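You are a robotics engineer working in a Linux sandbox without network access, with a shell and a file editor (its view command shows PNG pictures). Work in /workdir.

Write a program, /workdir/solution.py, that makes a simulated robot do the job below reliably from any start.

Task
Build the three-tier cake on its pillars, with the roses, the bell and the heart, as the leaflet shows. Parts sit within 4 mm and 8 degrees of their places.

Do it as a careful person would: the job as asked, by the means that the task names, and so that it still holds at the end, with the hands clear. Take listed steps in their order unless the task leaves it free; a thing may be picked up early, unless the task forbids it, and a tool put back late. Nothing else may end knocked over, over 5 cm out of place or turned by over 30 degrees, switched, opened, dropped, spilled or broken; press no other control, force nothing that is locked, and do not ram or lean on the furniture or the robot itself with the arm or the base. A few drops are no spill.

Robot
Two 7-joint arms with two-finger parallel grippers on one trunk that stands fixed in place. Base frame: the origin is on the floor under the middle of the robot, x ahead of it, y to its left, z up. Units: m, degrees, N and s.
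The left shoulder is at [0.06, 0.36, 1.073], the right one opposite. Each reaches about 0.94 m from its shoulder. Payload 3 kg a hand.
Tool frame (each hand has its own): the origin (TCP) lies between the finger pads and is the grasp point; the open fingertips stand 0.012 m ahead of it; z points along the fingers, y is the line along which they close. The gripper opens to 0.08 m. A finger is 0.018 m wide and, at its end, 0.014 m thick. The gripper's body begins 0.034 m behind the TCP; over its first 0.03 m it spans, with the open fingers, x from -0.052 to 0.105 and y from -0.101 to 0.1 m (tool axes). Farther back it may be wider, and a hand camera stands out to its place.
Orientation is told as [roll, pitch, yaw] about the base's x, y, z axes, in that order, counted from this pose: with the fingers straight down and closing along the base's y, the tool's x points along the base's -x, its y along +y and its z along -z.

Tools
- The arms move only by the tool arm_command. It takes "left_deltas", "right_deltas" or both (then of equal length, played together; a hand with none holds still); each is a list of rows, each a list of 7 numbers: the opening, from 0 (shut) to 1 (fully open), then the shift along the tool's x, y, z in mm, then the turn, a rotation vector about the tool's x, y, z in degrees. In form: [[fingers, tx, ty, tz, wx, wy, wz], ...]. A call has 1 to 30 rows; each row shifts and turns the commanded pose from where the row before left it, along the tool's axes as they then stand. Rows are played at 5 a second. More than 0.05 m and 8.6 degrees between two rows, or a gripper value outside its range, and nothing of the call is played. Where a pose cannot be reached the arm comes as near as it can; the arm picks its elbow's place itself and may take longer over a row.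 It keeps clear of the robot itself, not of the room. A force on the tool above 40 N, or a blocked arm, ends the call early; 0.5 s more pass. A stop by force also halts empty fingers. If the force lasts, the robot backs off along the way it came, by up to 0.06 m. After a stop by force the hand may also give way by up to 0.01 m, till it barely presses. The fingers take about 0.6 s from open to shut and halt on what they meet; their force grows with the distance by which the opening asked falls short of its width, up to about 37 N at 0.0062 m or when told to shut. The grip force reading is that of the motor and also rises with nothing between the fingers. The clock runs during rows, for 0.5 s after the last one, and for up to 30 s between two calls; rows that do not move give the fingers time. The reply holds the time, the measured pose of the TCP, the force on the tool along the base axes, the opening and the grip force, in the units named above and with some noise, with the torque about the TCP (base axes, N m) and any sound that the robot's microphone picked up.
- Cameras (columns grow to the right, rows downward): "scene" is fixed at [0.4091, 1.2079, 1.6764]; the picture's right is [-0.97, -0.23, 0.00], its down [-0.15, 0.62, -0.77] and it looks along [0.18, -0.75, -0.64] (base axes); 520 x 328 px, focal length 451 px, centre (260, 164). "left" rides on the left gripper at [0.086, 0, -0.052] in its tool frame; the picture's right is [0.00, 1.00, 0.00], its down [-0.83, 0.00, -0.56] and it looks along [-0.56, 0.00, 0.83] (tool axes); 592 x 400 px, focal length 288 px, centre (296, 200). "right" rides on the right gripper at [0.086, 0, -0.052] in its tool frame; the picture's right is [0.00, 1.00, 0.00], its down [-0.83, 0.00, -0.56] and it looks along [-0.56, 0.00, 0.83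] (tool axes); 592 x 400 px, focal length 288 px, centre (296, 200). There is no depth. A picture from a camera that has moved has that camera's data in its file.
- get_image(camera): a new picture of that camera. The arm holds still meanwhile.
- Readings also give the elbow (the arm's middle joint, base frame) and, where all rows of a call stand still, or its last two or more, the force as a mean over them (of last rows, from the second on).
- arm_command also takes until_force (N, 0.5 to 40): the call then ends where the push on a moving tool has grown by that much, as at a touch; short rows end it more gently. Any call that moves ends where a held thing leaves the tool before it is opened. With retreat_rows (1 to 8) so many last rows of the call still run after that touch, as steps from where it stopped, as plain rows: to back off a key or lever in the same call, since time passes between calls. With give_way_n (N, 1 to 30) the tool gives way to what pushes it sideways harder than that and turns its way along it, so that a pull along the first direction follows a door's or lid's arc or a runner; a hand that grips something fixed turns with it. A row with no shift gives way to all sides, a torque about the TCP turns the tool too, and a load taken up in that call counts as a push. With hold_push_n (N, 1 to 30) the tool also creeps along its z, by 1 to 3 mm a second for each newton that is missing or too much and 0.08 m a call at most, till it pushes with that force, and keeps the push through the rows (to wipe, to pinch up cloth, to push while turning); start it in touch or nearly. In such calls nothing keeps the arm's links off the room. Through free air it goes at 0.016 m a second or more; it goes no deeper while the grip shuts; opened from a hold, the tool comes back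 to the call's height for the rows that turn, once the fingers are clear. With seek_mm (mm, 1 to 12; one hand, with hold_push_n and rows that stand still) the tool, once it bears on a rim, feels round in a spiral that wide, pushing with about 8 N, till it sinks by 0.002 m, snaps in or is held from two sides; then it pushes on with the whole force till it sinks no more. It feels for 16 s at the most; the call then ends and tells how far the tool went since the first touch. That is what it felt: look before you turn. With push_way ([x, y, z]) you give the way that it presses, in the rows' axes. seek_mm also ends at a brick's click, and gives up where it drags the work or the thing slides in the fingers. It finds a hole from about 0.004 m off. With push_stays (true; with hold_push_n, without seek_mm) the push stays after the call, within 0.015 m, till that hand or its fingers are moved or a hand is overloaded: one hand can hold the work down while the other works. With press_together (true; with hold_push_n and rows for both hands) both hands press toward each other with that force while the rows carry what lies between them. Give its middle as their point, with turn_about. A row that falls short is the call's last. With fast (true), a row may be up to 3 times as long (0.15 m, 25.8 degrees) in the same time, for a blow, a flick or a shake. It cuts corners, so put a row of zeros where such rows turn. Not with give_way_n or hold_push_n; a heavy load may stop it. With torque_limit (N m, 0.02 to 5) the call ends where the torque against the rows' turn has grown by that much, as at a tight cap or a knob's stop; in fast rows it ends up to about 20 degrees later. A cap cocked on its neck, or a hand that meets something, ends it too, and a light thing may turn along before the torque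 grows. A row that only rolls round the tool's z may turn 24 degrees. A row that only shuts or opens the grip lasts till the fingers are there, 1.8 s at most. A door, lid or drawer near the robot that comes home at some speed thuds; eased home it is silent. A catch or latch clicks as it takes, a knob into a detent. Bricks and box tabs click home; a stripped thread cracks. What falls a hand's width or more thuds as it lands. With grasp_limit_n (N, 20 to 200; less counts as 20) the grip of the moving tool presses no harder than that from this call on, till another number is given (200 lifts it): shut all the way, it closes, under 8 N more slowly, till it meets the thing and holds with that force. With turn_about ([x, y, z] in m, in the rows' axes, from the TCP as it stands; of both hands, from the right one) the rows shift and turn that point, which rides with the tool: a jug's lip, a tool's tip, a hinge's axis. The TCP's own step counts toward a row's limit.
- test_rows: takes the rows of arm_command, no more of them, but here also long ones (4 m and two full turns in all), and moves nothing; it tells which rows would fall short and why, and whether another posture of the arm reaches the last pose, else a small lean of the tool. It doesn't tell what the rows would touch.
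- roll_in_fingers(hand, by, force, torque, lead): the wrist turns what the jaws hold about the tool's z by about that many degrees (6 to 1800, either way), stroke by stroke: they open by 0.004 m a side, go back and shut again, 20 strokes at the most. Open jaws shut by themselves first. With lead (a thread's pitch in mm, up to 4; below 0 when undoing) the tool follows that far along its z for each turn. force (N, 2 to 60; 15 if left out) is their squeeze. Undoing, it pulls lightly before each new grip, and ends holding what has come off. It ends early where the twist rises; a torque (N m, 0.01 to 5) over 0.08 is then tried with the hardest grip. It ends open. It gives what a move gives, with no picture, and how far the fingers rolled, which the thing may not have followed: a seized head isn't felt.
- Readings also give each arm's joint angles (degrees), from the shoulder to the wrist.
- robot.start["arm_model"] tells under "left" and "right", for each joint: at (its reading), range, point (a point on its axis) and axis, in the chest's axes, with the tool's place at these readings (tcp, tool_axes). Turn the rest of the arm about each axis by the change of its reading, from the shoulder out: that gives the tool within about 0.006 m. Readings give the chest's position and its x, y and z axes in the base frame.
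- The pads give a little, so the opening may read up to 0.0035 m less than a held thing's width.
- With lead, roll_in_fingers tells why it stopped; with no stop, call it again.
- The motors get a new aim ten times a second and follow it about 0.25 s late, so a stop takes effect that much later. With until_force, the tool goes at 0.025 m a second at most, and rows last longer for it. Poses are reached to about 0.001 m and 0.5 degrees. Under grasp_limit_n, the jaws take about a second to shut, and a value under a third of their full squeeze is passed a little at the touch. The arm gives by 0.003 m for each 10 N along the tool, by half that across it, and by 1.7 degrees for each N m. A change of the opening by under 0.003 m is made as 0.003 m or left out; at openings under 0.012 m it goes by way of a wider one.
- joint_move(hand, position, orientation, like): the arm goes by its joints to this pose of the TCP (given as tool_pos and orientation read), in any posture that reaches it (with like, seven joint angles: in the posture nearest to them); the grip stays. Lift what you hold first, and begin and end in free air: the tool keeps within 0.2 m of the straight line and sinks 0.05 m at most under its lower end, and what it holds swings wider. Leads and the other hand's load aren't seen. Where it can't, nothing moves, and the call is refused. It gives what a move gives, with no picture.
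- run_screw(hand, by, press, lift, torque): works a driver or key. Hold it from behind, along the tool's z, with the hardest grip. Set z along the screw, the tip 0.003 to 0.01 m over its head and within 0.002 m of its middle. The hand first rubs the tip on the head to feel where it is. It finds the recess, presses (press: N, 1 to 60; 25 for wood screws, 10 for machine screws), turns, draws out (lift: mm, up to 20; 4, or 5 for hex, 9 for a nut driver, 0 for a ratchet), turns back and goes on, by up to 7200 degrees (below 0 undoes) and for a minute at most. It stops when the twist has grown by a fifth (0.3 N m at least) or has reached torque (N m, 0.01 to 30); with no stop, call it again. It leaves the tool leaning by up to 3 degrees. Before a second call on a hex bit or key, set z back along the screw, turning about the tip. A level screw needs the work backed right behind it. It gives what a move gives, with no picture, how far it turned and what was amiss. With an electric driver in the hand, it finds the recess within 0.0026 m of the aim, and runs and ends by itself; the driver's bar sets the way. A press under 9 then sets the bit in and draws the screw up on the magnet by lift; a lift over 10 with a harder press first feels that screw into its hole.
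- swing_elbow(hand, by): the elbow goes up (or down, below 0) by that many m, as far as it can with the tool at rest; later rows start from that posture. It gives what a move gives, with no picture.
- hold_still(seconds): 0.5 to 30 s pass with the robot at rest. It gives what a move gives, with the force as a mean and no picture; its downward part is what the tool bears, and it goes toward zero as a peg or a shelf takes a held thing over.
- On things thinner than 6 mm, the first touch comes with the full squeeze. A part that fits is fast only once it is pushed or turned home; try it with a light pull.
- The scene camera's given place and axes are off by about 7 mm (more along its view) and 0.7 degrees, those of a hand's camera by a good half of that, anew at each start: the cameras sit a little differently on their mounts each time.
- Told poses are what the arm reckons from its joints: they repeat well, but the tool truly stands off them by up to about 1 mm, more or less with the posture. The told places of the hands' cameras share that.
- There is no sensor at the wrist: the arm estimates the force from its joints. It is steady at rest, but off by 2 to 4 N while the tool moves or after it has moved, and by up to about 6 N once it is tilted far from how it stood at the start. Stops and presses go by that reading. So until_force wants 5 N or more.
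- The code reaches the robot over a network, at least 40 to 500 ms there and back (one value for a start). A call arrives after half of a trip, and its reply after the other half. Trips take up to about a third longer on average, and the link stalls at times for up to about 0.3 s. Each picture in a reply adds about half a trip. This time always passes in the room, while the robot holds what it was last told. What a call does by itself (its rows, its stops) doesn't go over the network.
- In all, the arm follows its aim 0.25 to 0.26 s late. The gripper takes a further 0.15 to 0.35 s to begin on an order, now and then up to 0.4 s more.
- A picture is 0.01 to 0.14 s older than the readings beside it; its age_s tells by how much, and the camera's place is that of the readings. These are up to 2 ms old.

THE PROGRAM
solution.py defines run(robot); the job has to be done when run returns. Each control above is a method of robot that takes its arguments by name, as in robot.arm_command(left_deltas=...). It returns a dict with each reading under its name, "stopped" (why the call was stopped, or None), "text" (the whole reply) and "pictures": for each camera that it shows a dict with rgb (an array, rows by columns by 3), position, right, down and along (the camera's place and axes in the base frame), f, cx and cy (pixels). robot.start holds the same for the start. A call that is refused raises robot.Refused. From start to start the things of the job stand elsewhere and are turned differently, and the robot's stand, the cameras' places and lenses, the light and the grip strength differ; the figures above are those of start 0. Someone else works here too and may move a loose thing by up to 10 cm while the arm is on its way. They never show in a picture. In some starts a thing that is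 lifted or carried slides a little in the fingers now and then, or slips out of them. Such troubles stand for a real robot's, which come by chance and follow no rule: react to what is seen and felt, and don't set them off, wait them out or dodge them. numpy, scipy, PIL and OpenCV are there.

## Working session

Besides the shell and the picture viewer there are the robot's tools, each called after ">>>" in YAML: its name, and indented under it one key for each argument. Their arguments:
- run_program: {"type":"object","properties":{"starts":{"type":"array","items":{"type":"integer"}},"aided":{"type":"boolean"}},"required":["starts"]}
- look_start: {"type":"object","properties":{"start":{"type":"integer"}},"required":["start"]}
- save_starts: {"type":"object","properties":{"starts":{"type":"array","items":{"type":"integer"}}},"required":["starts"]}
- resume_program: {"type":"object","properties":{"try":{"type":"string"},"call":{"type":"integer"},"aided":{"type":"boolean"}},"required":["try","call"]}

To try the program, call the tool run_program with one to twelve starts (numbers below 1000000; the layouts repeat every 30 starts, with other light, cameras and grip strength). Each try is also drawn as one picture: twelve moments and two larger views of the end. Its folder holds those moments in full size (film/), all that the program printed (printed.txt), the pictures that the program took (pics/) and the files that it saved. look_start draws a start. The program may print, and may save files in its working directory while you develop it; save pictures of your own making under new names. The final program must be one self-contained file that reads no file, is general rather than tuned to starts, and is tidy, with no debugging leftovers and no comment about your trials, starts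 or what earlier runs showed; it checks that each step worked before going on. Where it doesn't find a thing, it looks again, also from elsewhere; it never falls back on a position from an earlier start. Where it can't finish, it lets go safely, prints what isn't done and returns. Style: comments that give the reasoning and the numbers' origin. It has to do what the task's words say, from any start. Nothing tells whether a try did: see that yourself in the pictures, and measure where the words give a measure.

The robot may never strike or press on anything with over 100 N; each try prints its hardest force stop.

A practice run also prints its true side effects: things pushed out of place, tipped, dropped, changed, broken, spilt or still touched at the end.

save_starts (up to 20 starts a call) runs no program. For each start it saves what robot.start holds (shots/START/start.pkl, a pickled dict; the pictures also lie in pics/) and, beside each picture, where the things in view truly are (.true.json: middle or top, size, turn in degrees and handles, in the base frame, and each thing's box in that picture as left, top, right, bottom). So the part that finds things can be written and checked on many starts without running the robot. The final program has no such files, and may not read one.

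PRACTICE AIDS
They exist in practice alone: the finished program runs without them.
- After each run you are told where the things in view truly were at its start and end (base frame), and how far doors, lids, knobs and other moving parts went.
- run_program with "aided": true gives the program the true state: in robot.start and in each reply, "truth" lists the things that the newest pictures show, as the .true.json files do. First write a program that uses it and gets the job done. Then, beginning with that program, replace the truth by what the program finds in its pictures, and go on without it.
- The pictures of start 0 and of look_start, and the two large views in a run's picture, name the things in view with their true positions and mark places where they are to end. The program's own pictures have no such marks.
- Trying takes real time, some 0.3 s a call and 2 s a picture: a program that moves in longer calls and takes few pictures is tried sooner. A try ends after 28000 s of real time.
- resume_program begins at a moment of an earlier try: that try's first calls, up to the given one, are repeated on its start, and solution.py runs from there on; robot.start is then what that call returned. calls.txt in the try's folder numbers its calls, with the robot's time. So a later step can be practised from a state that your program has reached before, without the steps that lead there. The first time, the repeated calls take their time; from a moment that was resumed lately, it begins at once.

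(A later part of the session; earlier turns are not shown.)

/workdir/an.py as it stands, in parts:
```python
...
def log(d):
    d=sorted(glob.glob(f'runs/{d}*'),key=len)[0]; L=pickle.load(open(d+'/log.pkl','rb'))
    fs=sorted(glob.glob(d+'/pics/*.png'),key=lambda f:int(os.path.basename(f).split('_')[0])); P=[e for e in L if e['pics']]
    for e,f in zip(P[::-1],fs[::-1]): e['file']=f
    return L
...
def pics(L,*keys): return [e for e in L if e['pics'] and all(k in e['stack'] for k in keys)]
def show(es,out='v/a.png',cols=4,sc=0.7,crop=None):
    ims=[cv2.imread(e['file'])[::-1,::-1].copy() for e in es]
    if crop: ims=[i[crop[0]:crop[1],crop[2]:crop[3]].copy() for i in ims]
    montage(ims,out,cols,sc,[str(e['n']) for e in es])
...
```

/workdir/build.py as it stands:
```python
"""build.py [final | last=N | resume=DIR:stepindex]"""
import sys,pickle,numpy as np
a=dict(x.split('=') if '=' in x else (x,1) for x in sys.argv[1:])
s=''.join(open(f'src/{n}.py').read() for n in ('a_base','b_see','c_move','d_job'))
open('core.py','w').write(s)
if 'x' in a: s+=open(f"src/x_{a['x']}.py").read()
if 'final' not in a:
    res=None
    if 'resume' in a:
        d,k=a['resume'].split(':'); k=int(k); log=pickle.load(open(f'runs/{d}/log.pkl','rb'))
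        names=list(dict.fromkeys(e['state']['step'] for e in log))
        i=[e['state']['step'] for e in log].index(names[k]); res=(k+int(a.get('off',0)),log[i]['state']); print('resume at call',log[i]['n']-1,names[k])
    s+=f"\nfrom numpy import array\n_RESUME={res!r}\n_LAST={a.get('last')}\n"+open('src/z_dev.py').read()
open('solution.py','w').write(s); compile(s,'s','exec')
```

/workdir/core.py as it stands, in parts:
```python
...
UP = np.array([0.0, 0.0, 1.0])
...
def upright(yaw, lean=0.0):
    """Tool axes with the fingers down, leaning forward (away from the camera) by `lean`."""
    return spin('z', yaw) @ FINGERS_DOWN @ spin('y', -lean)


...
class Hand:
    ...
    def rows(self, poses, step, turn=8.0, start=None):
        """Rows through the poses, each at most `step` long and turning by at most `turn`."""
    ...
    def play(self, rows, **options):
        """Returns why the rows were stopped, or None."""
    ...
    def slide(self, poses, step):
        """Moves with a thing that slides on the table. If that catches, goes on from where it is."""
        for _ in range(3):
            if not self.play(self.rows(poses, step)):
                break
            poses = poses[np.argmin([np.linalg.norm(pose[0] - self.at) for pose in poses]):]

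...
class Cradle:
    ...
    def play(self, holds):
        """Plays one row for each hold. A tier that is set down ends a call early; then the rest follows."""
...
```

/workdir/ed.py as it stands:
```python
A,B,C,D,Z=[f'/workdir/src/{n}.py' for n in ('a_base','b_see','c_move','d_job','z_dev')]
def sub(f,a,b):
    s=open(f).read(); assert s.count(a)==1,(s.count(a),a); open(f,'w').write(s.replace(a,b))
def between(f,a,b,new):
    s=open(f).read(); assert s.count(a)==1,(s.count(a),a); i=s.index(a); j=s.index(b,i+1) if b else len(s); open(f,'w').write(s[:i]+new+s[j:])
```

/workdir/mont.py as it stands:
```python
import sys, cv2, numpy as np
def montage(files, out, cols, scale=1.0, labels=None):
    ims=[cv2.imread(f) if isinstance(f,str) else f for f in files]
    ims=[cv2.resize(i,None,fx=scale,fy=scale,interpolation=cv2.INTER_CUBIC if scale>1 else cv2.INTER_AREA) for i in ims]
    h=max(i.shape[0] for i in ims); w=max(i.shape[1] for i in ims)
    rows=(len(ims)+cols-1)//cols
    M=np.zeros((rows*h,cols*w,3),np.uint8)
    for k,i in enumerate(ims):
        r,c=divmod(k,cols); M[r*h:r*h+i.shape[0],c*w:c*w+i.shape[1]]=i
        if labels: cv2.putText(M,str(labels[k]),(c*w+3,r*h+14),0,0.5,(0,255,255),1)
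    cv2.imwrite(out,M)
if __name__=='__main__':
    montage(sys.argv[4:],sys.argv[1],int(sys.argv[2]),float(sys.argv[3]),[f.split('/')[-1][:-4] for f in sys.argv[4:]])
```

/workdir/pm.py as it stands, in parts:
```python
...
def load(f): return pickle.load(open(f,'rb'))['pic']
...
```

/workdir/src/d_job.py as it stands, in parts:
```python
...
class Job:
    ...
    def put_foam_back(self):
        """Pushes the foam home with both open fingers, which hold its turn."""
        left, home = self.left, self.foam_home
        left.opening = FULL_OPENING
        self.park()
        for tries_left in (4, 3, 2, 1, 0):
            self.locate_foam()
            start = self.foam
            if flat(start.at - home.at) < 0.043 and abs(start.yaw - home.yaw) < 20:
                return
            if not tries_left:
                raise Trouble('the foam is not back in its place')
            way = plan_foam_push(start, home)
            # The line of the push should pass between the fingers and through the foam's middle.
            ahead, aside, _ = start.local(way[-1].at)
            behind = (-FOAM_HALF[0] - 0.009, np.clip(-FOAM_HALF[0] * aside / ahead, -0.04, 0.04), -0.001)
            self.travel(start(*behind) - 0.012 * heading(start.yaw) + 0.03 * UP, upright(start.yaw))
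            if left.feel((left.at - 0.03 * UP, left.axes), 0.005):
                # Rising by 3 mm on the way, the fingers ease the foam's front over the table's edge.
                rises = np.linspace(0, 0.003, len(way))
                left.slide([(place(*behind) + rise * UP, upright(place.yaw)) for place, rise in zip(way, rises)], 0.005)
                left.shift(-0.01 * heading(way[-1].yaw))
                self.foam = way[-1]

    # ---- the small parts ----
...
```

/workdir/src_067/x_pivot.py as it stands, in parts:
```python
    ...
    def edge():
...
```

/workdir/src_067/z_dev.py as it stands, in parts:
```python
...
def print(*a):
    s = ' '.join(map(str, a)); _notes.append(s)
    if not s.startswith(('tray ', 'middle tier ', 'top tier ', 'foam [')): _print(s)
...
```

```bash
cd /workdir; sed -n '/^def plan_foam_drag/,/^def clear_of_cake/p' src/c_move.py; sed -n '/    def slide/,/    def /p;/    def play/,/    def /p' src/c_move.py; grep -n "FOAM" src/a_base.py; python3 - <<'E'
from an import *
import sys,core; sys.modules['solution']=core
for d in ['068_start125','068_start126','068_start120','068_start127']:
  L=log(d); print(d,L[-1]['state']['foam_home'],L[-1]['state']['edge'])
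  for e in L:
    if 'put_foam_back' in e['stack'] and e['call']=='arm_command' and e['stack'][0] in('slide','feel'):
        print(e['n'],e['stack'][0],np.round(e['left_tool_pos'],3),np.round(e['left_orientation']),len(e['kw']['left_deltas']),np.round(e['left_force']),(e['stopped'] or '')[:150],e['state']['foam'])
E
```

```text
def plan_foam_drag(foam, cake, edge):
    """Which front rose to draw the foam by, and where to, so that the farthest pillar is nearest.

    A slab that is drawn by one point trails like a cart, with its axle about 0.14 m behind.
    """
    def plane(point):
        return complex(point[0], point[1])

    shifts = (np.arange(-0.25, 0.05, 0.004)[:, None] + 1j * np.arange(-0.1, 0.2, 0.004)).ravel()
    room = min(0.015, foam.gap(FOAM_HALF, cake) - BOARD_RADIUS - 0.001)
    best = (np.inf, None, None)
    for slot in LARGE_ROSE.slots:
        start, arm = plane(foam(*slot)), -plane(slot) / abs(plane(slot))
        axle, allowed = start + 0.14 * arm * np.exp(1j * np.radians(foam.yaw)), True
        for share in np.linspace(0.05, 1, 20):
            grip = start + share * shifts
            axle = grip + 0.14 * (axle - grip) / abs(axle - grip)
            turn = (axle - grip) / 0.14 / arm
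            centre = grip - turn * plane(slot)
            board = (plane(cake) - centre) / turn
            gap = np.hypot(*np.maximum(abs(np.array([board.real, board.imag])) - FOAM_HALF[:, None], 0))
            allowed &= (gap - BOARD_RADIUS > room) & (centre.real > edge + OVERHANG_MARGIN)
        far = abs(centre + turn * plane(LONG_PILLAR.slots[-1]) - plane(SHOULDER))
        # The less it has to turn, the less the guess about the axle matters, and the less it goes
        # aside, the easier it is pushed back.
        effort = 0.1 * abs(np.angle(turn) - np.radians(foam.yaw)) + 0.05 * abs(shifts) + 0.3 * abs(shifts.imag)
        cost = np.where(allowed, np.maximum(far, LEANING_REACH - 0.025) + effort, np.inf)
        if cost.min() < best[0]:
            best = (cost.min(), slot, shifts[cost.argmin()])
    if best[1] is None:
        raise Trouble('there is no room to draw the foam nearer')
    return best[1], np.array([best[2].real, best[2].imag, 0])


def plan_foam_push(start, home):
    """Places for the foam on its way home. It will go only about 15 degrees aside from the way it
    points, so it is steered like a cart. The leaflet stands close behind its old place, so its far
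    corners stop short of that."""
    ahead, aside, _ = home.local(start.at) * -1
    bearing = np.degrees(np.arctan2(aside, max(ahead, 0.01)))
    steer = np.clip(bearing - np.clip(bearing, -15, 15), -20, 20)
    goal = Place(home(-0.008 - FOAM_HALF[1] * abs(np.sin(np.radians(steer / 2)))), home.yaw + steer / 2)
    way = [start.towards(goal, share) for share in np.linspace(0, 1, 13)]
    bend = 1.5 * (home.yaw + steer - (start.yaw + goal.yaw) / 2) * (steer != 0)
    return [Place(place.at, place.yaw + bend * np.sin(np.pi * i / 12)) for i, place in enumerate(way)]


def clear_of_cake(tray, cake, room=0.01):
    def play(self, rows, **options):
        """Returns why the rows were stopped, or None."""
        for first in range(0, len(rows), 30):
            reply = self.robot.arm_command(**{f'{self.name}_deltas': rows[first:first + 30]}, **options)
            self.read(reply)
            if reply['stopped']:
                return reply['stopped']
        return None

    def is_at(self, pose, slack=0.006):
    def slide(self, poses, step):
        """Moves with a thing that slides on the table. If that catches, goes on from where it is."""
        for _ in range(3):
            if not self.play(self.rows(poses, step)):
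                break
            poses = poses[np.argmin([np.linalg.norm(pose[0] - self.at) for pose in poses]):]

    def shift(self, offset, step=0.04):
    def play(self, holds):
        """Plays one row for each hold. A tier that is set down ends a call early; then the rest follows."""
        for _ in range(4):
            steps = [self.poses(hold) for hold in holds]
            stopped = self.send(*(hand.rows([pair[i] for pair in steps], 1, 180, self.aims[i])
                                  for i, hand in enumerate(self.hands)))
            arrived = all(hand.is_at(pose) for hand, pose in zip(self.hands, steps[-1]))
            if arrived and not stopped:
                self.aims, self.hold = steps[-1], holds[-1]
                return
            row = np.argmin([np.linalg.norm(pair[0][0] - self.hands[0].at) for pair in steps])
            holds = holds[row if stopped else max(row - 2, 0):]    # or else a row was out of reach
            self.aims, self.hold = [(hand.at, hand.axes) for hand in self.hands], holds[0]
            if not stopped or max(np.linalg.norm(hand.force) for hand in self.hands) > 20:
                break
        if not arrived:
            raise Trouble(f'the hands did not follow with the {self.tier.name} ({stopped})')

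    def trim(self):
75:FOAM_HALF = np.array([0.15, 0.12])
76:FOAM_HEIGHT = 0.02
77:FOAM_DEPTH = 0.016                           # of a stem in the foam
92:FOAM_MARKS = np.vstack([SLOTS, [(*slot, PINK) for slot in LARGE_ROSE.slots],
068_start125 (array([ 0.7334, -0.1252,  0.7598]), 2.969610174514196) 0.5141562054922081
518 feel [ 0.405 -0.064  0.758] [-0.  0.  4.] 7 [-0.  2.  1.]  (array([ 0.5785, -0.0923,  0.7598]), 3.9041594693250543)
519 slide [ 0.467 -0.074  0.762] [-0.  0.  3.] 30 [-1.  2. -1.] stopped in row 18 (left hand): the force on the tool passed its limit at 40 N (the readings are from after the stop); the commanded pose is now the me (array([ 0.5785, -0.0923,  0.7598]), 3.9041594693250543)
520 slide [ 0.562 -0.095  0.762] [0. 0. 3.] 25 [-3.  0.  0.]  (array([ 0.5785, -0.0923,  0.7598]), 3.9041594693250543)
068_start126 (array([ 0.7114, -0.1115,  0.7606]), -2.0123127317133145) 0.5127420376810375
509 feel [ 0.424 -0.029  0.76 ] [ 0. -0. -2.] 7 [-0.  1.  2.]  (array([ 0.5924, -0.075 ,  0.7606]), -1.8269256494807617)
510 slide [ 0.497 -0.05   0.76 ] [ 0.  0. -2.] 27 [-2.  0.  1.] stopped in row 19 (left hand): the force on the tool passed its limit at 40 N (the readings are from after the stop); the commanded pose is now the me (array([ 0.5924, -0.075 ,  0.7606]), -1.8269256494807617)
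511 slide [ 0.535 -0.063  0.762] [ 0.  0. -2.] 11 [-1.  1.  0.] stopped in row 11 (left hand): the force on the tool passed its limit at 40 N (the readings are from after the stop); the commanded pose is now the me (array([ 0.5924, -0.075 ,  0.7606]), -1.8269256494807617)
512 slide [ 0.544 -0.066  0.763] [ 0.  0. -2.] 3 [-9.  3.  4.]  (array([ 0.5924, -0.075 ,  0.7606]), -1.8269256494807617)
068_start120 (array([ 0.7207, -0.1021,  0.7606]), 1.433911215471289) 0.5127711475369032
517 feel [ 0.438 -0.039  0.76 ] [ 0. -0.  2.] 7 [ 1.  0. -0.]  (array([ 0.6094, -0.0741,  0.7606]), 1.616277308481181)
518 slide [ 0.55  -0.065  0.762] [0. 0. 1.] 27 [-5.  0.  3.]  (array([ 0.6094, -0.0741,  0.7606]), 1.616277308481181)
068_start127 (array([ 0.7029, -0.1236,  0.7606]), 3.8693205444875383) 0.5161664298882219
526 feel [ 0.407 -0.07   0.759] [0. 0. 4.] 7 [ 1. -0.  2.]  (array([ 0.58  , -0.0983,  0.7606]), 4.341281164397787)
527 slide [ 0.532 -0.094  0.763] [0. 0. 4.] 27 [-6.  2.  2.]  (array([ 0.58  , -0.0983,  0.7606]), 4.341281164397787)
```

```bash
cd /workdir; cat runs/068_start126/printed.txt | cut -c1-300; tail -22 runs/068_start126/calls.txt | cut -c1-250; python3 - <<'E'
from an import *
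import sys,core; sys.modules['solution']=core
L=log('068_start126')
print([e for e in L if e['n']==510][0]['text'][:900])
show(pics(L,'put_foam_back'),cols=2,sc=1)
import collections
for d in sorted(glob.glob('runs/06[2-8]*/log.pkl'))+sorted(glob.glob('runs/050*/log.pkl')):
    L=pickle.load(open(d,'rb'))
    for e in L:
        if 'limit at 40' in (e.get('stopped') or ''): print(d[5:17],e['n'],e['stack'][:3],np.round(e['left_tool_pos'],3),round(e['state']['edge'],3),np.round(e['left_force']))
E
```

```text
  510 ['put_foam_back', 'g']  stopped in row 19 (left hand): the force on the tool passed its limit  [-2.  0.  1.]
  511 ['put_foam_back', 'g']  stopped in row 11 (left hand): the force on the tool passed its limit  [-1.  1.  0.]
The cake is built.
calls 517
496 803.7 s arm_command
497 804.9 s arm_command
498 811.6 s arm_command
499 812.6 s arm_command
500 813.8 s arm_command
501 814.8 s arm_command
502 819.4 s arm_command
503 819.6 s get_image
504 823.1 s arm_command
505 824.3 s joint_move
506 827.7 s arm_command
507 827.8 s get_image
508 831.6 s arm_command
509 833.7 s arm_command
510 838.0 s arm_command
511 840.7 s arm_command
512 842.0 s arm_command
513 842.9 s arm_command
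514 846.5 s arm_command
515 846.6 s get_image
516 851.1 s arm_command
517 852.0 s joint_move
clock: 838.0
left_tool_pos: [0.4969, -0.0505, 0.7605]
left_orientation: [0.3, 0.2, -2.1]
left_force: [-1.6, 0.5, 0.8]
left_wrist_torque: [-0.07, -0.23, 0.02]
left_width: 0.0801
left_grasp_force: 0.1
left_joint angles: [29.3, 39.5, 13.2, 113.4, -17.4, 29.4, 52.7]
left_elbow: [0.28, 0.215, 1.2661]
right_tool_pos: [0.3505, -0.4502, 1.1016]
right_orientation: [-0.1, 0.1, 0.1]
right_force: [-0.9, -2.3, -1.8]
right_wrist_torque: [0.23, -0.07, -0.07]
right_width: 0.0801
right_grasp_force: 0.1
right_joint angles: [-1.6, -48.2, -13.1, 154.7, -10.3, 73.0, -7.4]
right_elbow: [-0.1221, -0.3739, 1.3442]
left joints allow a turn about the tool's z of: [290.0, -110.0]
chest position: [0.0001, 0.0001, 1.073]
chest axes: [[1.0, 0.0, 0.0], [0.0, 1.0, 0.0], [0.0, 0.0, 1.0]]
stops so far: 1, the hardest at 40 N
stopped in row 19 (left hand): the force on the tool passed its limit at 40 N (the readings are f
068_start125 519 ['slide', 'put_foam_back', 'g'] [ 0.467 -0.074  0.762] 0.514 [-1.  2. -1.]
068_start126 510 ['slide', 'put_foam_back', 'g'] [ 0.497 -0.05   0.76 ] 0.513 [-2.  0.  1.]
068_start126 511 ['slide', 'put_foam_back', 'g'] [ 0.535 -0.063  0.762] 0.513 [-1.  1.  0.]
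050_start84/ 531 ['slide', 'put_foam_back', 'g'] [ 0.498 -0.079  0.758] 0.514 [ 2.  1. -2.]
050_start90/ 513 ['slide', 'put_foam_back', 'g'] [ 0.508 -0.052  0.759] 0.513 [-0. -0.  2.]
```

View /workdir/v/a.png

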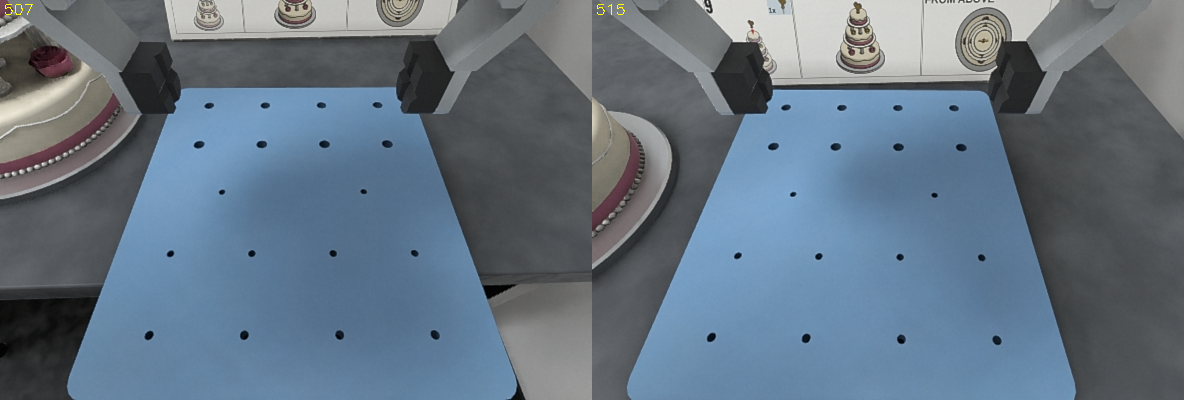

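```bash
cd /workdir; python3 - <<'E'
from ed import *
sub(C,'''    def slide(self, poses, step):
        """Moves with a thing that slides on the table. If that catches, goes on from where it is."""
        for _ in range(3):
            if not self.play(self.rows(poses, step)):
''','''    def slide(self, poses, step, **options):
        """Moves with a thing that slides on the table. If that catches, goes on from where it is."""
        for _ in range(4):
            if not self.play(self.rows(poses, step), **options):
''')
sub(D,'''                # Rising by 3 mm on the way, the fingers ease the foam's front over the table's edge.
                rises = np.linspace(0, 0.003, len(way))
                left.slide([(place(*behind) + rise * UP, upright(place.yaw)) for place, rise in zip(way, rises)], 0.005)
''','''                # Rising by 3 mm on the way, the fingers ease the foam's front over the table's edge.
                # It slides with under 10 N; if it catches, each new push may be a little firmer.
                rises = np.linspace(0, 0.003, len(way))
                poses = [(place(*behind) + rise * UP, upright(place.yaw)) for place, rise in zip(way, rises)]
                left.slide(poses, 0.005, until_force=40 - 5 * tries_left)
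''')
E
python3 build.py
```

```text
(no output)
```

>>> run_program:
  starts: [122,125,126,132,133,134,135,136,137,138,139,140]

```text
start 122: the program ran to its end; ended at 895 s after 535 calls; force stops 0; side effects: none; picture: runs/069_start122/film.png
truly, at the start (base frame, m): bottom cake tier middle [0.712, 0.213, 0.773], turned -95.0 degrees; middle cake tier middle [0.757, 0.578, 0.794], turned -96.0 degrees; top cake tier middle [0.881, 0.464, 0.792], turned -96.0 degrees; large sugar rose middle [0.595, 0.002, 0.766], turned -89.0 degrees; small sugar rose middle [0.652, 0.003, 0.764], turned -89.0 degrees; short pillar middle [0.768, 0.005, 0.78], turned -89.0 degrees; long pillar middle [0.828, 0.005, 0.789], turned -89.0 degrees; large sugar rose middle [0.595, -0.06, 0.766], turned -89.0 degrees; small sugar rose middle [0.652, -0.059, 0.764], turned -89.0 degrees; short pillar middle [0.768, -0.057, 0.78], turned -89.0 degrees; long pillar middle [0.828, -0.057, 0.789], turned -89.0 degrees; large sugar rose middle [0.596, -0.122, 0.766], turned -89.0 degrees; small sugar rose middle [0.653, -0.121, 0.764], turned -89.0 degrees; short pillar middle [0.769, -0.119, 0.78], turned -89.0 degrees; long pillar middle [0.829, -0.119, 0.789], turned -89.0 degrees; large sugar rose middle [0.597, -0.184, 0.766], turned -89.0 degrees
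truly, at the end (base frame, m): bottom cake tier middle [0.712, 0.213, 0.773], turned -95.0 degrees; middle cake tier middle [0.713, 0.213, 0.868], turned -95.0 degrees; top cake tier middle [0.713, 0.214, 0.949], turned -94.0 degrees; large sugar rose middle [0.706, 0.142, 0.806], turned -95.0 degrees; small sugar rose middle [0.709, 0.166, 0.893], turned -95.0 degrees; short pillar middle [0.687, 0.191, 0.895], turned -95.0 degrees; large sugar rose middle [0.64, 0.22, 0.806], turned -94.0 degrees; small sugar rose middle [0.666, 0.217, 0.893], turned -94.0 degrees; long pillar middle [0.673, 0.18, 0.802], turned -95.0 degrees; heart topper middle [0.713, 0.214, 0.982], turned -94.0 degrees
The long pillar has slipped at the lift and is taken again.
The cake is built.
calls 535

start 125: the program ran to its end; ended at 879 s after 528 calls; force stops 0; side effects: none; picture: runs/069_start125/film.png
truly, at the start (base frame, m): bottom cake tier middle [0.746, 0.196, 0.773], turned -96.0 degrees; middle cake tier middle [0.724, 0.6, 0.794], turned -103.0 degrees; top cake tier middle [0.833, 0.472, 0.792], turned -103.0 degrees; large sugar rose middle [0.614, -0.038, 0.766], turned -87.0 degrees; small sugar rose middle [0.671, -0.035, 0.764], turned -87.0 degrees; short pillar middle [0.787, -0.029, 0.78], turned -87.0 degrees; long pillar middle [0.847, -0.026, 0.789], turned -87.0 degrees; large sugar rose middle [0.617, -0.1, 0.766], turned -87.0 degrees; small sugar rose middle [0.674, -0.096, 0.764], turned -87.0 degrees; short pillar middle [0.79, -0.091, 0.78], turned -87.0 degrees; long pillar middle [0.85, -0.088, 0.789], turned -87.0 degrees; large sugar rose middle [0.62, -0.162, 0.766], turned -87.0 degrees; small sugar rose middle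 [0.677, -0.158, 0.764], turned -87.0 degrees; short pillar middle [0.793, -0.153, 0.78], turned -87.0 degrees; long pillar middle [0.853, -0.15, 0.789], turned -87.0 degrees; large sugar rose middle [0.623, -0.224, 0.766], turned -87.0 degrees
truly, at the end (base frame, m): bottom cake tier middle [0.746, 0.196, 0.773], turned -96.0 degrees; middle cake tier middle [0.747, 0.196, 0.868], turned -96.0 degrees; top cake tier middle [0.747, 0.197, 0.949], turned -94.0 degrees; large sugar rose middle [0.754, 0.267, 0.806], turned -96.0 degrees; small sugar rose middle [0.752, 0.243, 0.893], turned -96.0 degrees; short pillar middle [0.726, 0.222, 0.895], turned -97.0 degrees; long pillar middle [0.714, 0.235, 0.802], turned -96.0 degrees; large sugar rose middle [0.674, 0.204, 0.806], turned -97.0 degrees; small sugar rose middle [0.7, 0.201, 0.893], turned -97.0 degrees; heart topper middle [0.747, 0.196, 0.982], turned -97.0 degrees
The cake is built.
calls 528

start 126: the program ran to its end; ended at 853 s after 523 calls; force stops 0; side effects: none; picture: runs/069_start126/film.png
truly, at the start (base frame, m): bottom cake tier middle [0.717, 0.214, 0.773], turned -99.0 degrees; middle cake tier middle [0.755, 0.588, 0.794], turned -94.0 degrees; top cake tier middle [0.883, 0.479, 0.792], turned -94.0 degrees; large sugar rose middle [0.598, -0.015, 0.766], turned -92.0 degrees; small sugar rose middle [0.655, -0.016, 0.764], turned -92.0 degrees; short pillar middle [0.771, -0.02, 0.78], turned -92.0 degrees; long pillar middle [0.831, -0.022, 0.789], turned -92.0 degrees; large sugar rose middle [0.596, -0.077, 0.766], turned -92.0 degrees; small sugar rose middle [0.653, -0.078, 0.764], turned -92.0 degrees; short pillar middle [0.769,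 -0.082, 0.78], turned -92.0 degrees; long pillar middle [0.829, -0.084, 0.789], turned -92.0 degrees; large sugar rose middle [0.594, -0.139, 0.766], turned -92.0 degrees; small sugar rose middle [0.651, -0.14, 0.764], turned -92.0 degrees; short pillar middle [0.767, -0.144, 0.78], turned -92.0 degrees; long pillar middle [0.827, -0.146, 0.789], turned -92.0 degrees; large sugar rose middle [0.592, -0.201, 0.766], turned -92.0 degrees
truly, at the end (base frame, m): bottom cake tier middle [0.717, 0.214, 0.773], turned -99.0 degrees; middle cake tier middle [0.716, 0.216, 0.868], turned -99.0 degrees; top cake tier middle [0.716, 0.216, 0.949], turned -96.0 degrees; large sugar rose middle [0.728, 0.286, 0.806], turned -99.0 degrees; small sugar rose middle [0.723, 0.262, 0.893], turned -99.0 degrees; short pillar middle [0.696, 0.242, 0.895], turned -100.0 degrees; long pillar middle [0.686, 0.255, 0.802], turned -99.0 degrees; large sugar rose middle [0.646, 0.226, 0.806], turned -99.0 degrees; small sugar rose middle [0.67, 0.222, 0.893], turned -99.0 degrees; short pillar middle [0.743, 0.236, 0.895], turned -99.0 degrees; heart topper middle [0.716, 0.216, 0.982], turned -100.0 degrees
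  517 ['put_foam_back', 'g']  stopped in row 24 (left hand): the force on the tool changed by as muc [0. 2. 1.]
The cake is built.
calls 523

start 132: the program ran to its end; ended at 914 s after 466 calls; force stops 0; side effects: none; picture: runs/069_start132/film.png
truly, at the start (base frame, m): bottom cake tier middle [0.726, 0.225, 0.773], turned -86.0 degrees; middle cake tier middle [0.646, 0.594, 0.794], turned -87.0 degrees; top cake tier middle [0.786, 0.502, 0.792], turned -87.0 degrees; large sugar rose middle [0.606, 0.021, 0.766], turned -89.0 degrees; small sugar rose middle [0.663, 0.023, 0.764], turned -89.0 degrees; short pillar middle [0.779, 0.024, 0.78], turned -89.0 degrees; long pillar middle [0.839, 0.025, 0.789], turned -89.0 degrees; large sugar rose middle [0.607, -0.041, 0.766], turned -89.0 degrees; small sugar rose middle [0.664, -0.039, 0.764], turned -89.0 degrees; short pillar middle [0.78, -0.038, 0.78], turned -89.0 degrees; long pillar middle [0.84, -0.037, 0.789], turned -89.0 degrees; large sugar rose middle [0.608, -0.103, 0.766], turned -89.0 degrees; small sugar rose middle [0.665, -0.101, 0.764], turned -89.0 degrees; short pillar middle [0.781, -0.1, 0.78], turned -89.0 degrees; long pillar middle [0.841, -0.099, 0.789], turned -89.0 degrees; large sugar rose middle [0.609, -0.165, 0.766], turned -89.0 degrees
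truly, at the end (base frame, m): bottom cake tier middle [0.726, 0.226, 0.773], turned -86.0 degrees; middle cake tier middle [0.726, 0.226, 0.868], turned -86.0 degrees; top cake tier middle [0.723, 0.222, 0.953], turned -79.0 degrees; small sugar rose middle [0.722, 0.274, 0.893], turned -86.0 degrees; large sugar rose middle [0.731, 0.153, 0.806], turned -86.0 degrees; small sugar rose middle [0.728, 0.179, 0.893], turned -86.0 degrees; short pillar middle [0.703, 0.2, 0.895], turned -87.0 degrees; large sugar rose middle [0.654, 0.221, 0.806], turned -87.0 degrees; small sugar rose middle [0.678, 0.223, 0.893], turned -87.0 degrees; long pillar middle [0.692, 0.187, 0.802], turned -87.0 degrees; heart topper middle [0.618, -0.105, 0.78], turned -89.0 degrees; tier tray middle [0.573, 0.469, 0.754], turned -136.0 degrees
Stopped: the top tier is not where it should be. Not done: the top tier, the heart, putting the tray back, putting the foam back, taking the hand away
calls 466

start 133: the program ran to its end; ended at 1065 s after 528 calls; force stops 1, the hardest at 40 N; side effects: none; picture: runs/069_start133/film.png
truly, at the start (base frame, m): bottom cake tier middle [0.719, 0.188, 0.773], turned -96.0 degrees; middle cake tier middle [0.728, 0.597, 0.794], turned -87.0 degrees; top cake tier middle [0.868, 0.503, 0.792], turned -87.0 degrees; large sugar rose middle [0.608, -0.011, 0.766], turned -88.0 degrees; small sugar rose middle [0.665, -0.009, 0.764], turned -88.0 degrees; short pillar middle [0.781, -0.006, 0.78], turned -88.0 degrees; long pillar middle [0.841, -0.004, 0.789], turned -88.0 degrees; large sugar rose middle [0.61, -0.073, 0.766], turned -88.0 degrees; small sugar rose middle [0.667, -0.071, 0.764], turned -88.0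 degrees; short pillar middle [0.783, -0.068, 0.78], turned -88.0 degrees; long pillar middle [0.843, -0.066, 0.789], turned -88.0 degrees; large sugar rose middle [0.612, -0.135, 0.766], turned -88.0 degrees; small sugar rose middle [0.669, -0.133, 0.764], turned -88.0 degrees; short pillar middle [0.785, -0.13, 0.78], turned -88.0 degrees; long pillar middle [0.845, -0.128, 0.789], turned -88.0 degrees; large sugar rose middle [0.614, -0.197, 0.766], turned -88.0 degrees
truly, at the end (base frame, m): bottom cake tier middle [0.719, 0.188, 0.773], turned -96.0 degrees; middle cake tier middle [0.719, 0.189, 0.868], turned -96.0 degrees; top cake tier middle [0.718, 0.189, 0.949], turned -96.0 degrees; long pillar middle [0.759, 0.22, 0.802], turned -97.0 degrees; large sugar rose middle [0.726, 0.26, 0.806], turned -96.0 degrees; small sugar rose middle [0.725, 0.236, 0.893], turned -96.0 degrees; short pillar middle [0.698, 0.215, 0.895], turned -96.0 degrees; long pillar middle [0.751, 0.148, 0.802], turned -97.0 degrees; large sugar rose middle [0.712, 0.116, 0.806], turned -97.0 degrees; long pillar middle [0.687, 0.227, 0.802], turned -95.0 degrees; large sugar rose middle [0.648, 0.195, 0.806], turned -96.0 degrees; small sugar rose middle [0.672, 0.193, 0.893], turned -97.0 degrees; short pillar middle [0.745, 0.209, 0.895], turned -95.0 degrees; heart topper middle [0.717, 0.189, 0.982], turned -97.0 degrees
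  522 ['put_foam_back', 'g']  stopped in row 25 (left hand): the force on the tool passed its limit  [1. 1. 1.]
The cake is built.
calls 528

start 134: the program ran to its end; ended at 1004 s after 531 calls; force stops 1, the hardest at 40 N; side effects: none; picture: runs/069_start134/film.png
truly, at the start (base frame, m): bottom cake tier middle [0.748, 0.233, 0.773], turned -92.0 degrees; middle cake tier middle [0.712, 0.589, 0.794], turned -83.0 degrees; top cake tier middle [0.859, 0.508, 0.792], turned -83.0 degrees; large sugar rose middle [0.615, 0.029, 0.766], turned -91.0 degrees; small sugar rose middle [0.672, 0.029, 0.764], turned -91.0 degrees; short pillar middle [0.788, 0.027, 0.78], turned -91.0 degrees; long pillar middle [0.848, 0.025, 0.789], turned -91.0 degrees; large sugar rose middle [0.614, -0.033, 0.766], turned -91.0 degrees; small sugar rose middle [0.671, -0.033, 0.764], turned -91.0 degrees; short pillar middle [0.787, -0.035, 0.78], turned -91.0 degrees; long pillar middle [0.847, -0.036, 0.789], turned -91.0 degrees; large sugar rose middle [0.612, -0.095, 0.766], turned -91.0 degrees; small sugar rose middle [0.67, -0.095, 0.764], turned -91.0 degrees; short pillar middle [0.786, -0.097, 0.78], turned -91.0 degrees; long pillar middle [0.846, -0.098, 0.789], turned -91.0 degrees; large sugar rose middle [0.611, -0.156, 0.766], turned -91.0 degrees
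truly, at the end (base frame, m): bottom cake tier middle [0.748, 0.233, 0.773], turned -92.0 degrees; middle cake tier middle [0.747, 0.234, 0.868], turned -92.0 degrees; top cake tier middle [0.747, 0.233, 0.949], turned -91.0 degrees; large sugar rose middle [0.746, 0.161, 0.806], turned -92.0 degrees; large sugar rose middle [0.676, 0.235, 0.806], turned -91.0 degrees; heart topper middle [0.747, 0.233, 0.982], turned -93.0 degrees
  525 ['put_foam_back', 'g']  stopped in row 27 (left hand): the force on the tool passed its limit  [0. 2. 1.]
The cake is built.
calls 531

start 135: the program ran to its end; ended at 969 s after 532 calls; force stops 0; side effects: none; picture: runs/069_start135/film.png
truly, at the start (base frame, m): bottom cake tier middle [0.735, 0.214, 0.773], turned -98.0 degrees; middle cake tier middle [0.724, 0.563, 0.794], turned -94.0 degrees; top cake tier middle [0.852, 0.455, 0.792], turned -94.0 degrees; large sugar rose middle [0.603, -0.049, 0.766], turned -94.0 degrees; small sugar rose middle [0.66, -0.052, 0.764], turned -94.0 degrees; short pillar middle [0.776, -0.06, 0.78], turned -94.0 degrees; long pillar middle [0.836, -0.065, 0.789], turned -94.0 degrees; large sugar rose middle [0.599, -0.11, 0.766], turned -94.0 degrees; small sugar rose middle [0.656, -0.114, 0.764], turned -94.0 degrees; short pillar middle [0.772, -0.122, 0.78], turned -94.0 degrees; long pillar middle [0.831, -0.126, 0.789], turned -94.0 degrees; large sugar rose middle [0.594, -0.172, 0.766], turned -94.0 degrees; small sugar rose middle [0.651, -0.176, 0.764], turned -94.0 degrees; short pillar middle [0.767, -0.184, 0.78], turned -94.0 degrees; long pillar middle [0.827, -0.188, 0.789], turned -94.0 degrees; large sugar rose middle [0.59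, -0.234, 0.766], turned -94.0 degrees
truly, at the end (base frame, m): bottom cake tier middle [0.735, 0.214, 0.773], turned -98.0 degrees; middle cake tier middle [0.734, 0.214, 0.868], turned -99.0 degrees; top cake tier middle [0.734, 0.215, 0.949], turned -99.0 degrees; large sugar rose middle [0.746, 0.285, 0.806], turned -99.0 degrees; small sugar rose middle [0.742, 0.261, 0.893], turned -99.0 degrees; short pillar middle [0.715, 0.241, 0.895], turned -100.0 degrees; long pillar middle [0.704, 0.255, 0.802], turned -99.0 degrees; large sugar rose middle [0.664, 0.225, 0.806], turned -98.0 degrees; small sugar rose middle [0.688, 0.221, 0.893], turned -99.0 degrees; heart topper middle [0.734, 0.215, 0.982], turned -98.0 degrees
The cake is built.
calls 532

start 136: the program ran to its end; ended at 852 s after 529 calls; force stops 0; side effects: none; picture: runs/069_start136/film.png
truly, at the start (base frame, m): bottom cake tier middle [0.742, 0.186, 0.773], turned -83.0 degrees; middle cake tier middle [0.685, 0.586, 0.794], turned -80.0 degrees; top cake tier middle [0.836, 0.512, 0.792], turned -80.0 degrees; large sugar rose middle [0.609, -0.046, 0.766], turned -88.0 degrees; small sugar rose middle [0.666, -0.044, 0.764], turned -88.0 degrees; short pillar middle [0.782, -0.041, 0.78], turned -88.0 degrees; long pillar middle [0.842, -0.039, 0.789], turned -88.0 degrees; large sugar rose middle [0.611, -0.108, 0.766], turned -88.0 degrees; small sugar rose middle [0.668, -0.106, 0.764], turned -88.0 degrees; short pillar middle [0.784, -0.103, 0.78], turned -88.0 degrees; long pillar middle [0.844, -0.101, 0.789], turned -88.0 degrees; large sugar rose middle [0.613, -0.17, 0.766], turned -88.0 degrees; small sugar rose middle [0.67,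 -0.168, 0.764], turned -88.0 degrees; short pillar middle [0.786, -0.164, 0.78], turned -88.0 degrees; long pillar middle [0.846, -0.163, 0.789], turned -88.0 degrees; large sugar rose middle [0.615, -0.232, 0.766], turned -88.0 degrees
truly, at the end (base frame, m): bottom cake tier middle [0.742, 0.186, 0.773], turned -83.0 degrees; middle cake tier middle [0.742, 0.187, 0.868], turned -84.0 degrees; top cake tier middle [0.741, 0.187, 0.949], turned -84.0 degrees; large sugar rose middle [0.733, 0.258, 0.806], turned -82.0 degrees; small sugar rose middle [0.738, 0.234, 0.893], turned -84.0 degrees; short pillar middle [0.717, 0.208, 0.895], turned -84.0 degrees; large sugar rose middle [0.751, 0.115, 0.806], turned -83.0 degrees; long pillar middle [0.702, 0.218, 0.802], turned -84.0 degrees; large sugar rose middle [0.671, 0.178, 0.806], turned -82.0 degrees; small sugar rose middle [0.695, 0.182, 0.893], turned -83.0 degrees; short pillar middle [0.763, 0.213, 0.895], turned -83.0 degrees; heart topper middle [0.741, 0.187, 0.982], turned -84.0 degrees
  523 ['put_foam_back', 'g']  stopped in row 18 (left hand): the force on the tool changed by as muc [-1. -0.  2.]
The cake is built.
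calls 529

start 137: the program ran to its end; ended at 850 s after 542 calls; force stops 0; side effects: none; picture: runs/069_start137/film.png
truly, at the start (base frame, m): bottom cake tier middle [0.715, 0.208, 0.773], turned -105.0 degrees; middle cake tier middle [0.712, 0.59, 0.794], turned -99.0 degrees; top cake tier middle [0.83, 0.471, 0.792], turned -99.0 degrees; large sugar rose middle [0.583, -0.034, 0.766], turned -87.0 degrees; small sugar rose middle [0.64, -0.03, 0.764], turned -87.0 degrees; short pillar middle [0.755, -0.023, 0.78], turned -87.0 degrees; long pillar middle [0.815, -0.02, 0.789], turned -87.0 degrees; large sugar rose middle [0.586, -0.096, 0.766], turned -87.0 degrees; small sugar rose middle [0.643, -0.092, 0.764], turned -87.0 degrees; short pillar middle [0.759, -0.085, 0.78], turned -87.0 degrees; long pillar middle [0.819, -0.081, 0.789], turned -87.0 degrees; large sugar rose middle [0.59, -0.158, 0.766], turned -87.0 degrees; small sugar rose middle [0.647, -0.154, 0.764], turned -87.0 degrees; short pillar middle [0.763, -0.147, 0.78], turned -87.0 degrees; long pillar middle [0.823, -0.143, 0.789], turned -87.0 degrees; large sugar rose middle [0.594, -0.22, 0.766], turned -87.0 degrees
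truly, at the end (base frame, m): bottom cake tier middle [0.715, 0.208, 0.773], turned -105.0 degrees; middle cake tier middle [0.717, 0.207, 0.868], turned -104.0 degrees; top cake tier middle [0.717, 0.208, 0.949], turned -103.0 degrees; large sugar rose middle [0.697, 0.139, 0.806], turned -106.0 degrees; large sugar rose middle [0.646, 0.227, 0.806], turned -105.0 degrees; heart topper middle [0.718, 0.208, 0.982], turned -104.0 degrees
  138 ['set_part', 'set_long_pillars'] long pillar stopped in row 5 (left hand): the held thing left the tool; the comman [-1.  1.  1.]
The long pillar has slipped at the lift and is taken again.
The cake is built.
calls 542

start 138: the program ran to its end; ended at 853 s after 539 calls; force stops 0; side effects: none; picture: runs/069_start138/film.png
truly, at the start (base frame, m): bottom cake tier middle [0.729, 0.215, 0.773], turned -87.0 degrees; middle cake tier middle [0.782, 0.604, 0.794], turned -107.0 degrees; top cake tier middle [0.883, 0.47, 0.792], turned -107.0 degrees; large sugar rose middle [0.579, -0.046, 0.766], turned -85.0 degrees; small sugar rose middle [0.636, -0.041, 0.764], turned -85.0 degrees; short pillar middle [0.751, -0.031, 0.78], turned -85.0 degrees; long pillar middle [0.811, -0.026, 0.789], turned -85.0 degrees; large sugar rose middle [0.584, -0.108, 0.766], turned -85.0 degrees; small sugar rose middle [0.641, -0.103, 0.764], turned -85.0 degrees; short pillar middle [0.756, -0.093, 0.78], turned -85.0 degrees; long pillar middle [0.816, -0.088, 0.789], turned -85.0 degrees; large sugar rose middle [0.589, -0.17, 0.766], turned -85.0 degrees; small sugar rose middle [0.646, -0.164, 0.764], turned -85.0 degrees; short pillar middle [0.762, -0.155, 0.78], turned -85.0 degrees;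 long pillar middle [0.821, -0.15, 0.789], turned -85.0 degrees; large sugar rose middle [0.594, -0.232, 0.766], turned -85.0 degrees
truly, at the end (base frame, m): bottom cake tier middle [0.729, 0.215, 0.773], turned -87.0 degrees; middle cake tier middle [0.729, 0.216, 0.868], turned -88.0 degrees; top cake tier middle [0.73, 0.216, 0.949], turned -88.0 degrees; large sugar rose middle [0.734, 0.144, 0.806], turned -86.0 degrees; small sugar rose middle [0.731, 0.168, 0.893], turned -87.0 degrees; short pillar middle [0.706, 0.191, 0.895], turned -87.0 degrees; large sugar rose middle [0.658, 0.211, 0.806], turned -86.0 degrees; small sugar rose middle [0.681, 0.214, 0.893], turned -89.0 degrees; heart topper middle [0.73, 0.216, 0.982], turned -87.0 degrees
  532 ['put_foam_back', 'g']  stopped in row 21 (left hand): the force on the tool changed by as muc [ 2.  0. -1.]
  533 ['put_foam_back', 'g']  stopped in row 6 (left hand): the force on the tool changed by as much [ 1.  1. -3.]
The cake is built.
calls 539

start 139: the program ran to its end; ended at 879 s after 528 calls; force stops 0; side effects: none; picture: runs/069_start139/film.png
truly, at the start (base frame, m): bottom cake tier middle [0.745, 0.204, 0.773], turned -76.0 degrees; middle cake tier middle [0.664, 0.59, 0.794], turned -80.0 degrees; top cake tier middle [0.815, 0.515, 0.792], turned -80.0 degrees; large sugar rose middle [0.601, -0.017, 0.766], turned -92.0 degrees; small sugar rose middle [0.659, -0.019, 0.764], turned -92.0 degrees; short pillar middle [0.775, -0.023, 0.78], turned -92.0 degrees; long pillar middle [0.834, -0.025, 0.789], turned -92.0 degrees; large sugar rose middle [0.599, -0.079, 0.766], turned -92.0 degrees; small sugar rose middle [0.656, -0.081, 0.764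], turned -92.0 degrees; short pillar middle [0.772, -0.085, 0.78], turned -92.0 degrees; long pillar middle [0.832, -0.087, 0.789], turned -92.0 degrees; large sugar rose middle [0.597, -0.141, 0.766], turned -92.0 degrees; small sugar rose middle [0.654, -0.143, 0.764], turned -92.0 degrees; short pillar middle [0.77, -0.146, 0.78], turned -92.0 degrees; long pillar middle [0.83, -0.148, 0.789], turned -92.0 degrees; large sugar rose middle [0.595, -0.203, 0.766], turned -92.0 degrees
truly, at the end (base frame, m): bottom cake tier middle [0.745, 0.204, 0.773], turned -76.0 degrees; middle cake tier middle [0.747, 0.204, 0.868], turned -77.0 degrees; top cake tier middle [0.748, 0.203, 0.949], turned -76.0 degrees; large sugar rose middle [0.728, 0.274, 0.806], turned -76.0 degrees; small sugar rose middle [0.736, 0.25, 0.893], turned -77.0 degrees; short pillar middle [0.718, 0.221, 0.895], turned -77.0 degrees; large sugar rose middle [0.762, 0.134, 0.806], turned -76.0 degrees; long pillar middle [0.702, 0.23, 0.802], turned -75.0 degrees; large sugar rose middle [0.675, 0.187, 0.806], turned -76.0 degrees; small sugar rose middle [0.701, 0.193, 0.893], turned -76.0 degrees; short pillar middle [0.764, 0.231, 0.895], turned -75.0 degrees; heart topper middle [0.749, 0.203, 0.982], turned -76.0 degrees
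The cake is built.
calls 528

start 140: the program ran to its end; ended at 918 s after 567 calls; force stops 0; side effects: none; picture: runs/069_start140/film.png
truly, at the start (base frame, m): bottom cake tier middle [0.747, 0.235, 0.773], turned -92.0 degrees; middle cake tier middle [0.661, 0.569, 0.794], turned -86.0 degrees; top cake tier middle [0.802, 0.477, 0.792], turned -86.0 degrees; large sugar rose middle [0.582, -0.005, 0.766], turned -91.0 degrees; small sugar rose middle [0.639, -0.005, 0.764], turned -91.0 degrees; short pillar middle [0.755, -0.007, 0.78], turned -91.0 degrees; long pillar middle [0.815, -0.008, 0.789], turned -91.0 degrees; large sugar rose middle [0.581, -0.067, 0.766], turned -91.0 degrees; small sugar rose middle [0.638, -0.067, 0.764], turned -91.0 degrees; short pillar middle [0.754, -0.069, 0.78], turned -91.0 degrees; long pillar middle [0.814, -0.07, 0.789], turned -91.0 degrees; large sugar rose middle [0.58, -0.129, 0.766], turned -91.0 degrees; small sugar rose middle [0.637, -0.129, 0.764], turned -91.0 degrees; short pillar middle [0.753, -0.131, 0.78], turned -91.0 degrees; long pillar middle [0.813, -0.132, 0.789], turned -91.0 degrees; large sugar rose middle [0.579, -0.191, 0.766], turned -91.0 degrees
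truly, at the end (base frame, m): bottom cake tier middle [0.747, 0.235, 0.773], turned -92.0 degrees; middle cake tier middle [0.746, 0.234, 0.868], turned -91.0 degrees; top cake tier middle [0.746, 0.234, 0.949], turned -88.0 degrees; large sugar rose middle [0.75, 0.307, 0.806], turned -92.0 degrees; small sugar rose middle [0.747, 0.281, 0.893], turned -91.0 degrees; short pillar middle [0.723, 0.257, 0.895], turned -92.0 degrees; large sugar rose middle [0.675, 0.238, 0.806], turned -92.0 degrees; small sugar rose middle [0.699, 0.234, 0.893], turned -91.0 degrees; heart topper middle [0.746, 0.233, 0.982], turned -93.0 degrees
The long pillar has slipped at the lift and is taken again.
  167 ['set_part', 'set_long_pillars'] long pillar stopped in row 6 (left hand): the held thing left the tool; the comman [0. 1. 0.]
The long pillar has slipped at the lift and is taken again.
The long pillar has slipped at the lift and is taken again.
  561 ['put_foam_back', 'g']  stopped in row 17 (left hand): the force on the tool changed by as muc [-2.  1. -0.]
The cake is built.
calls 567
```

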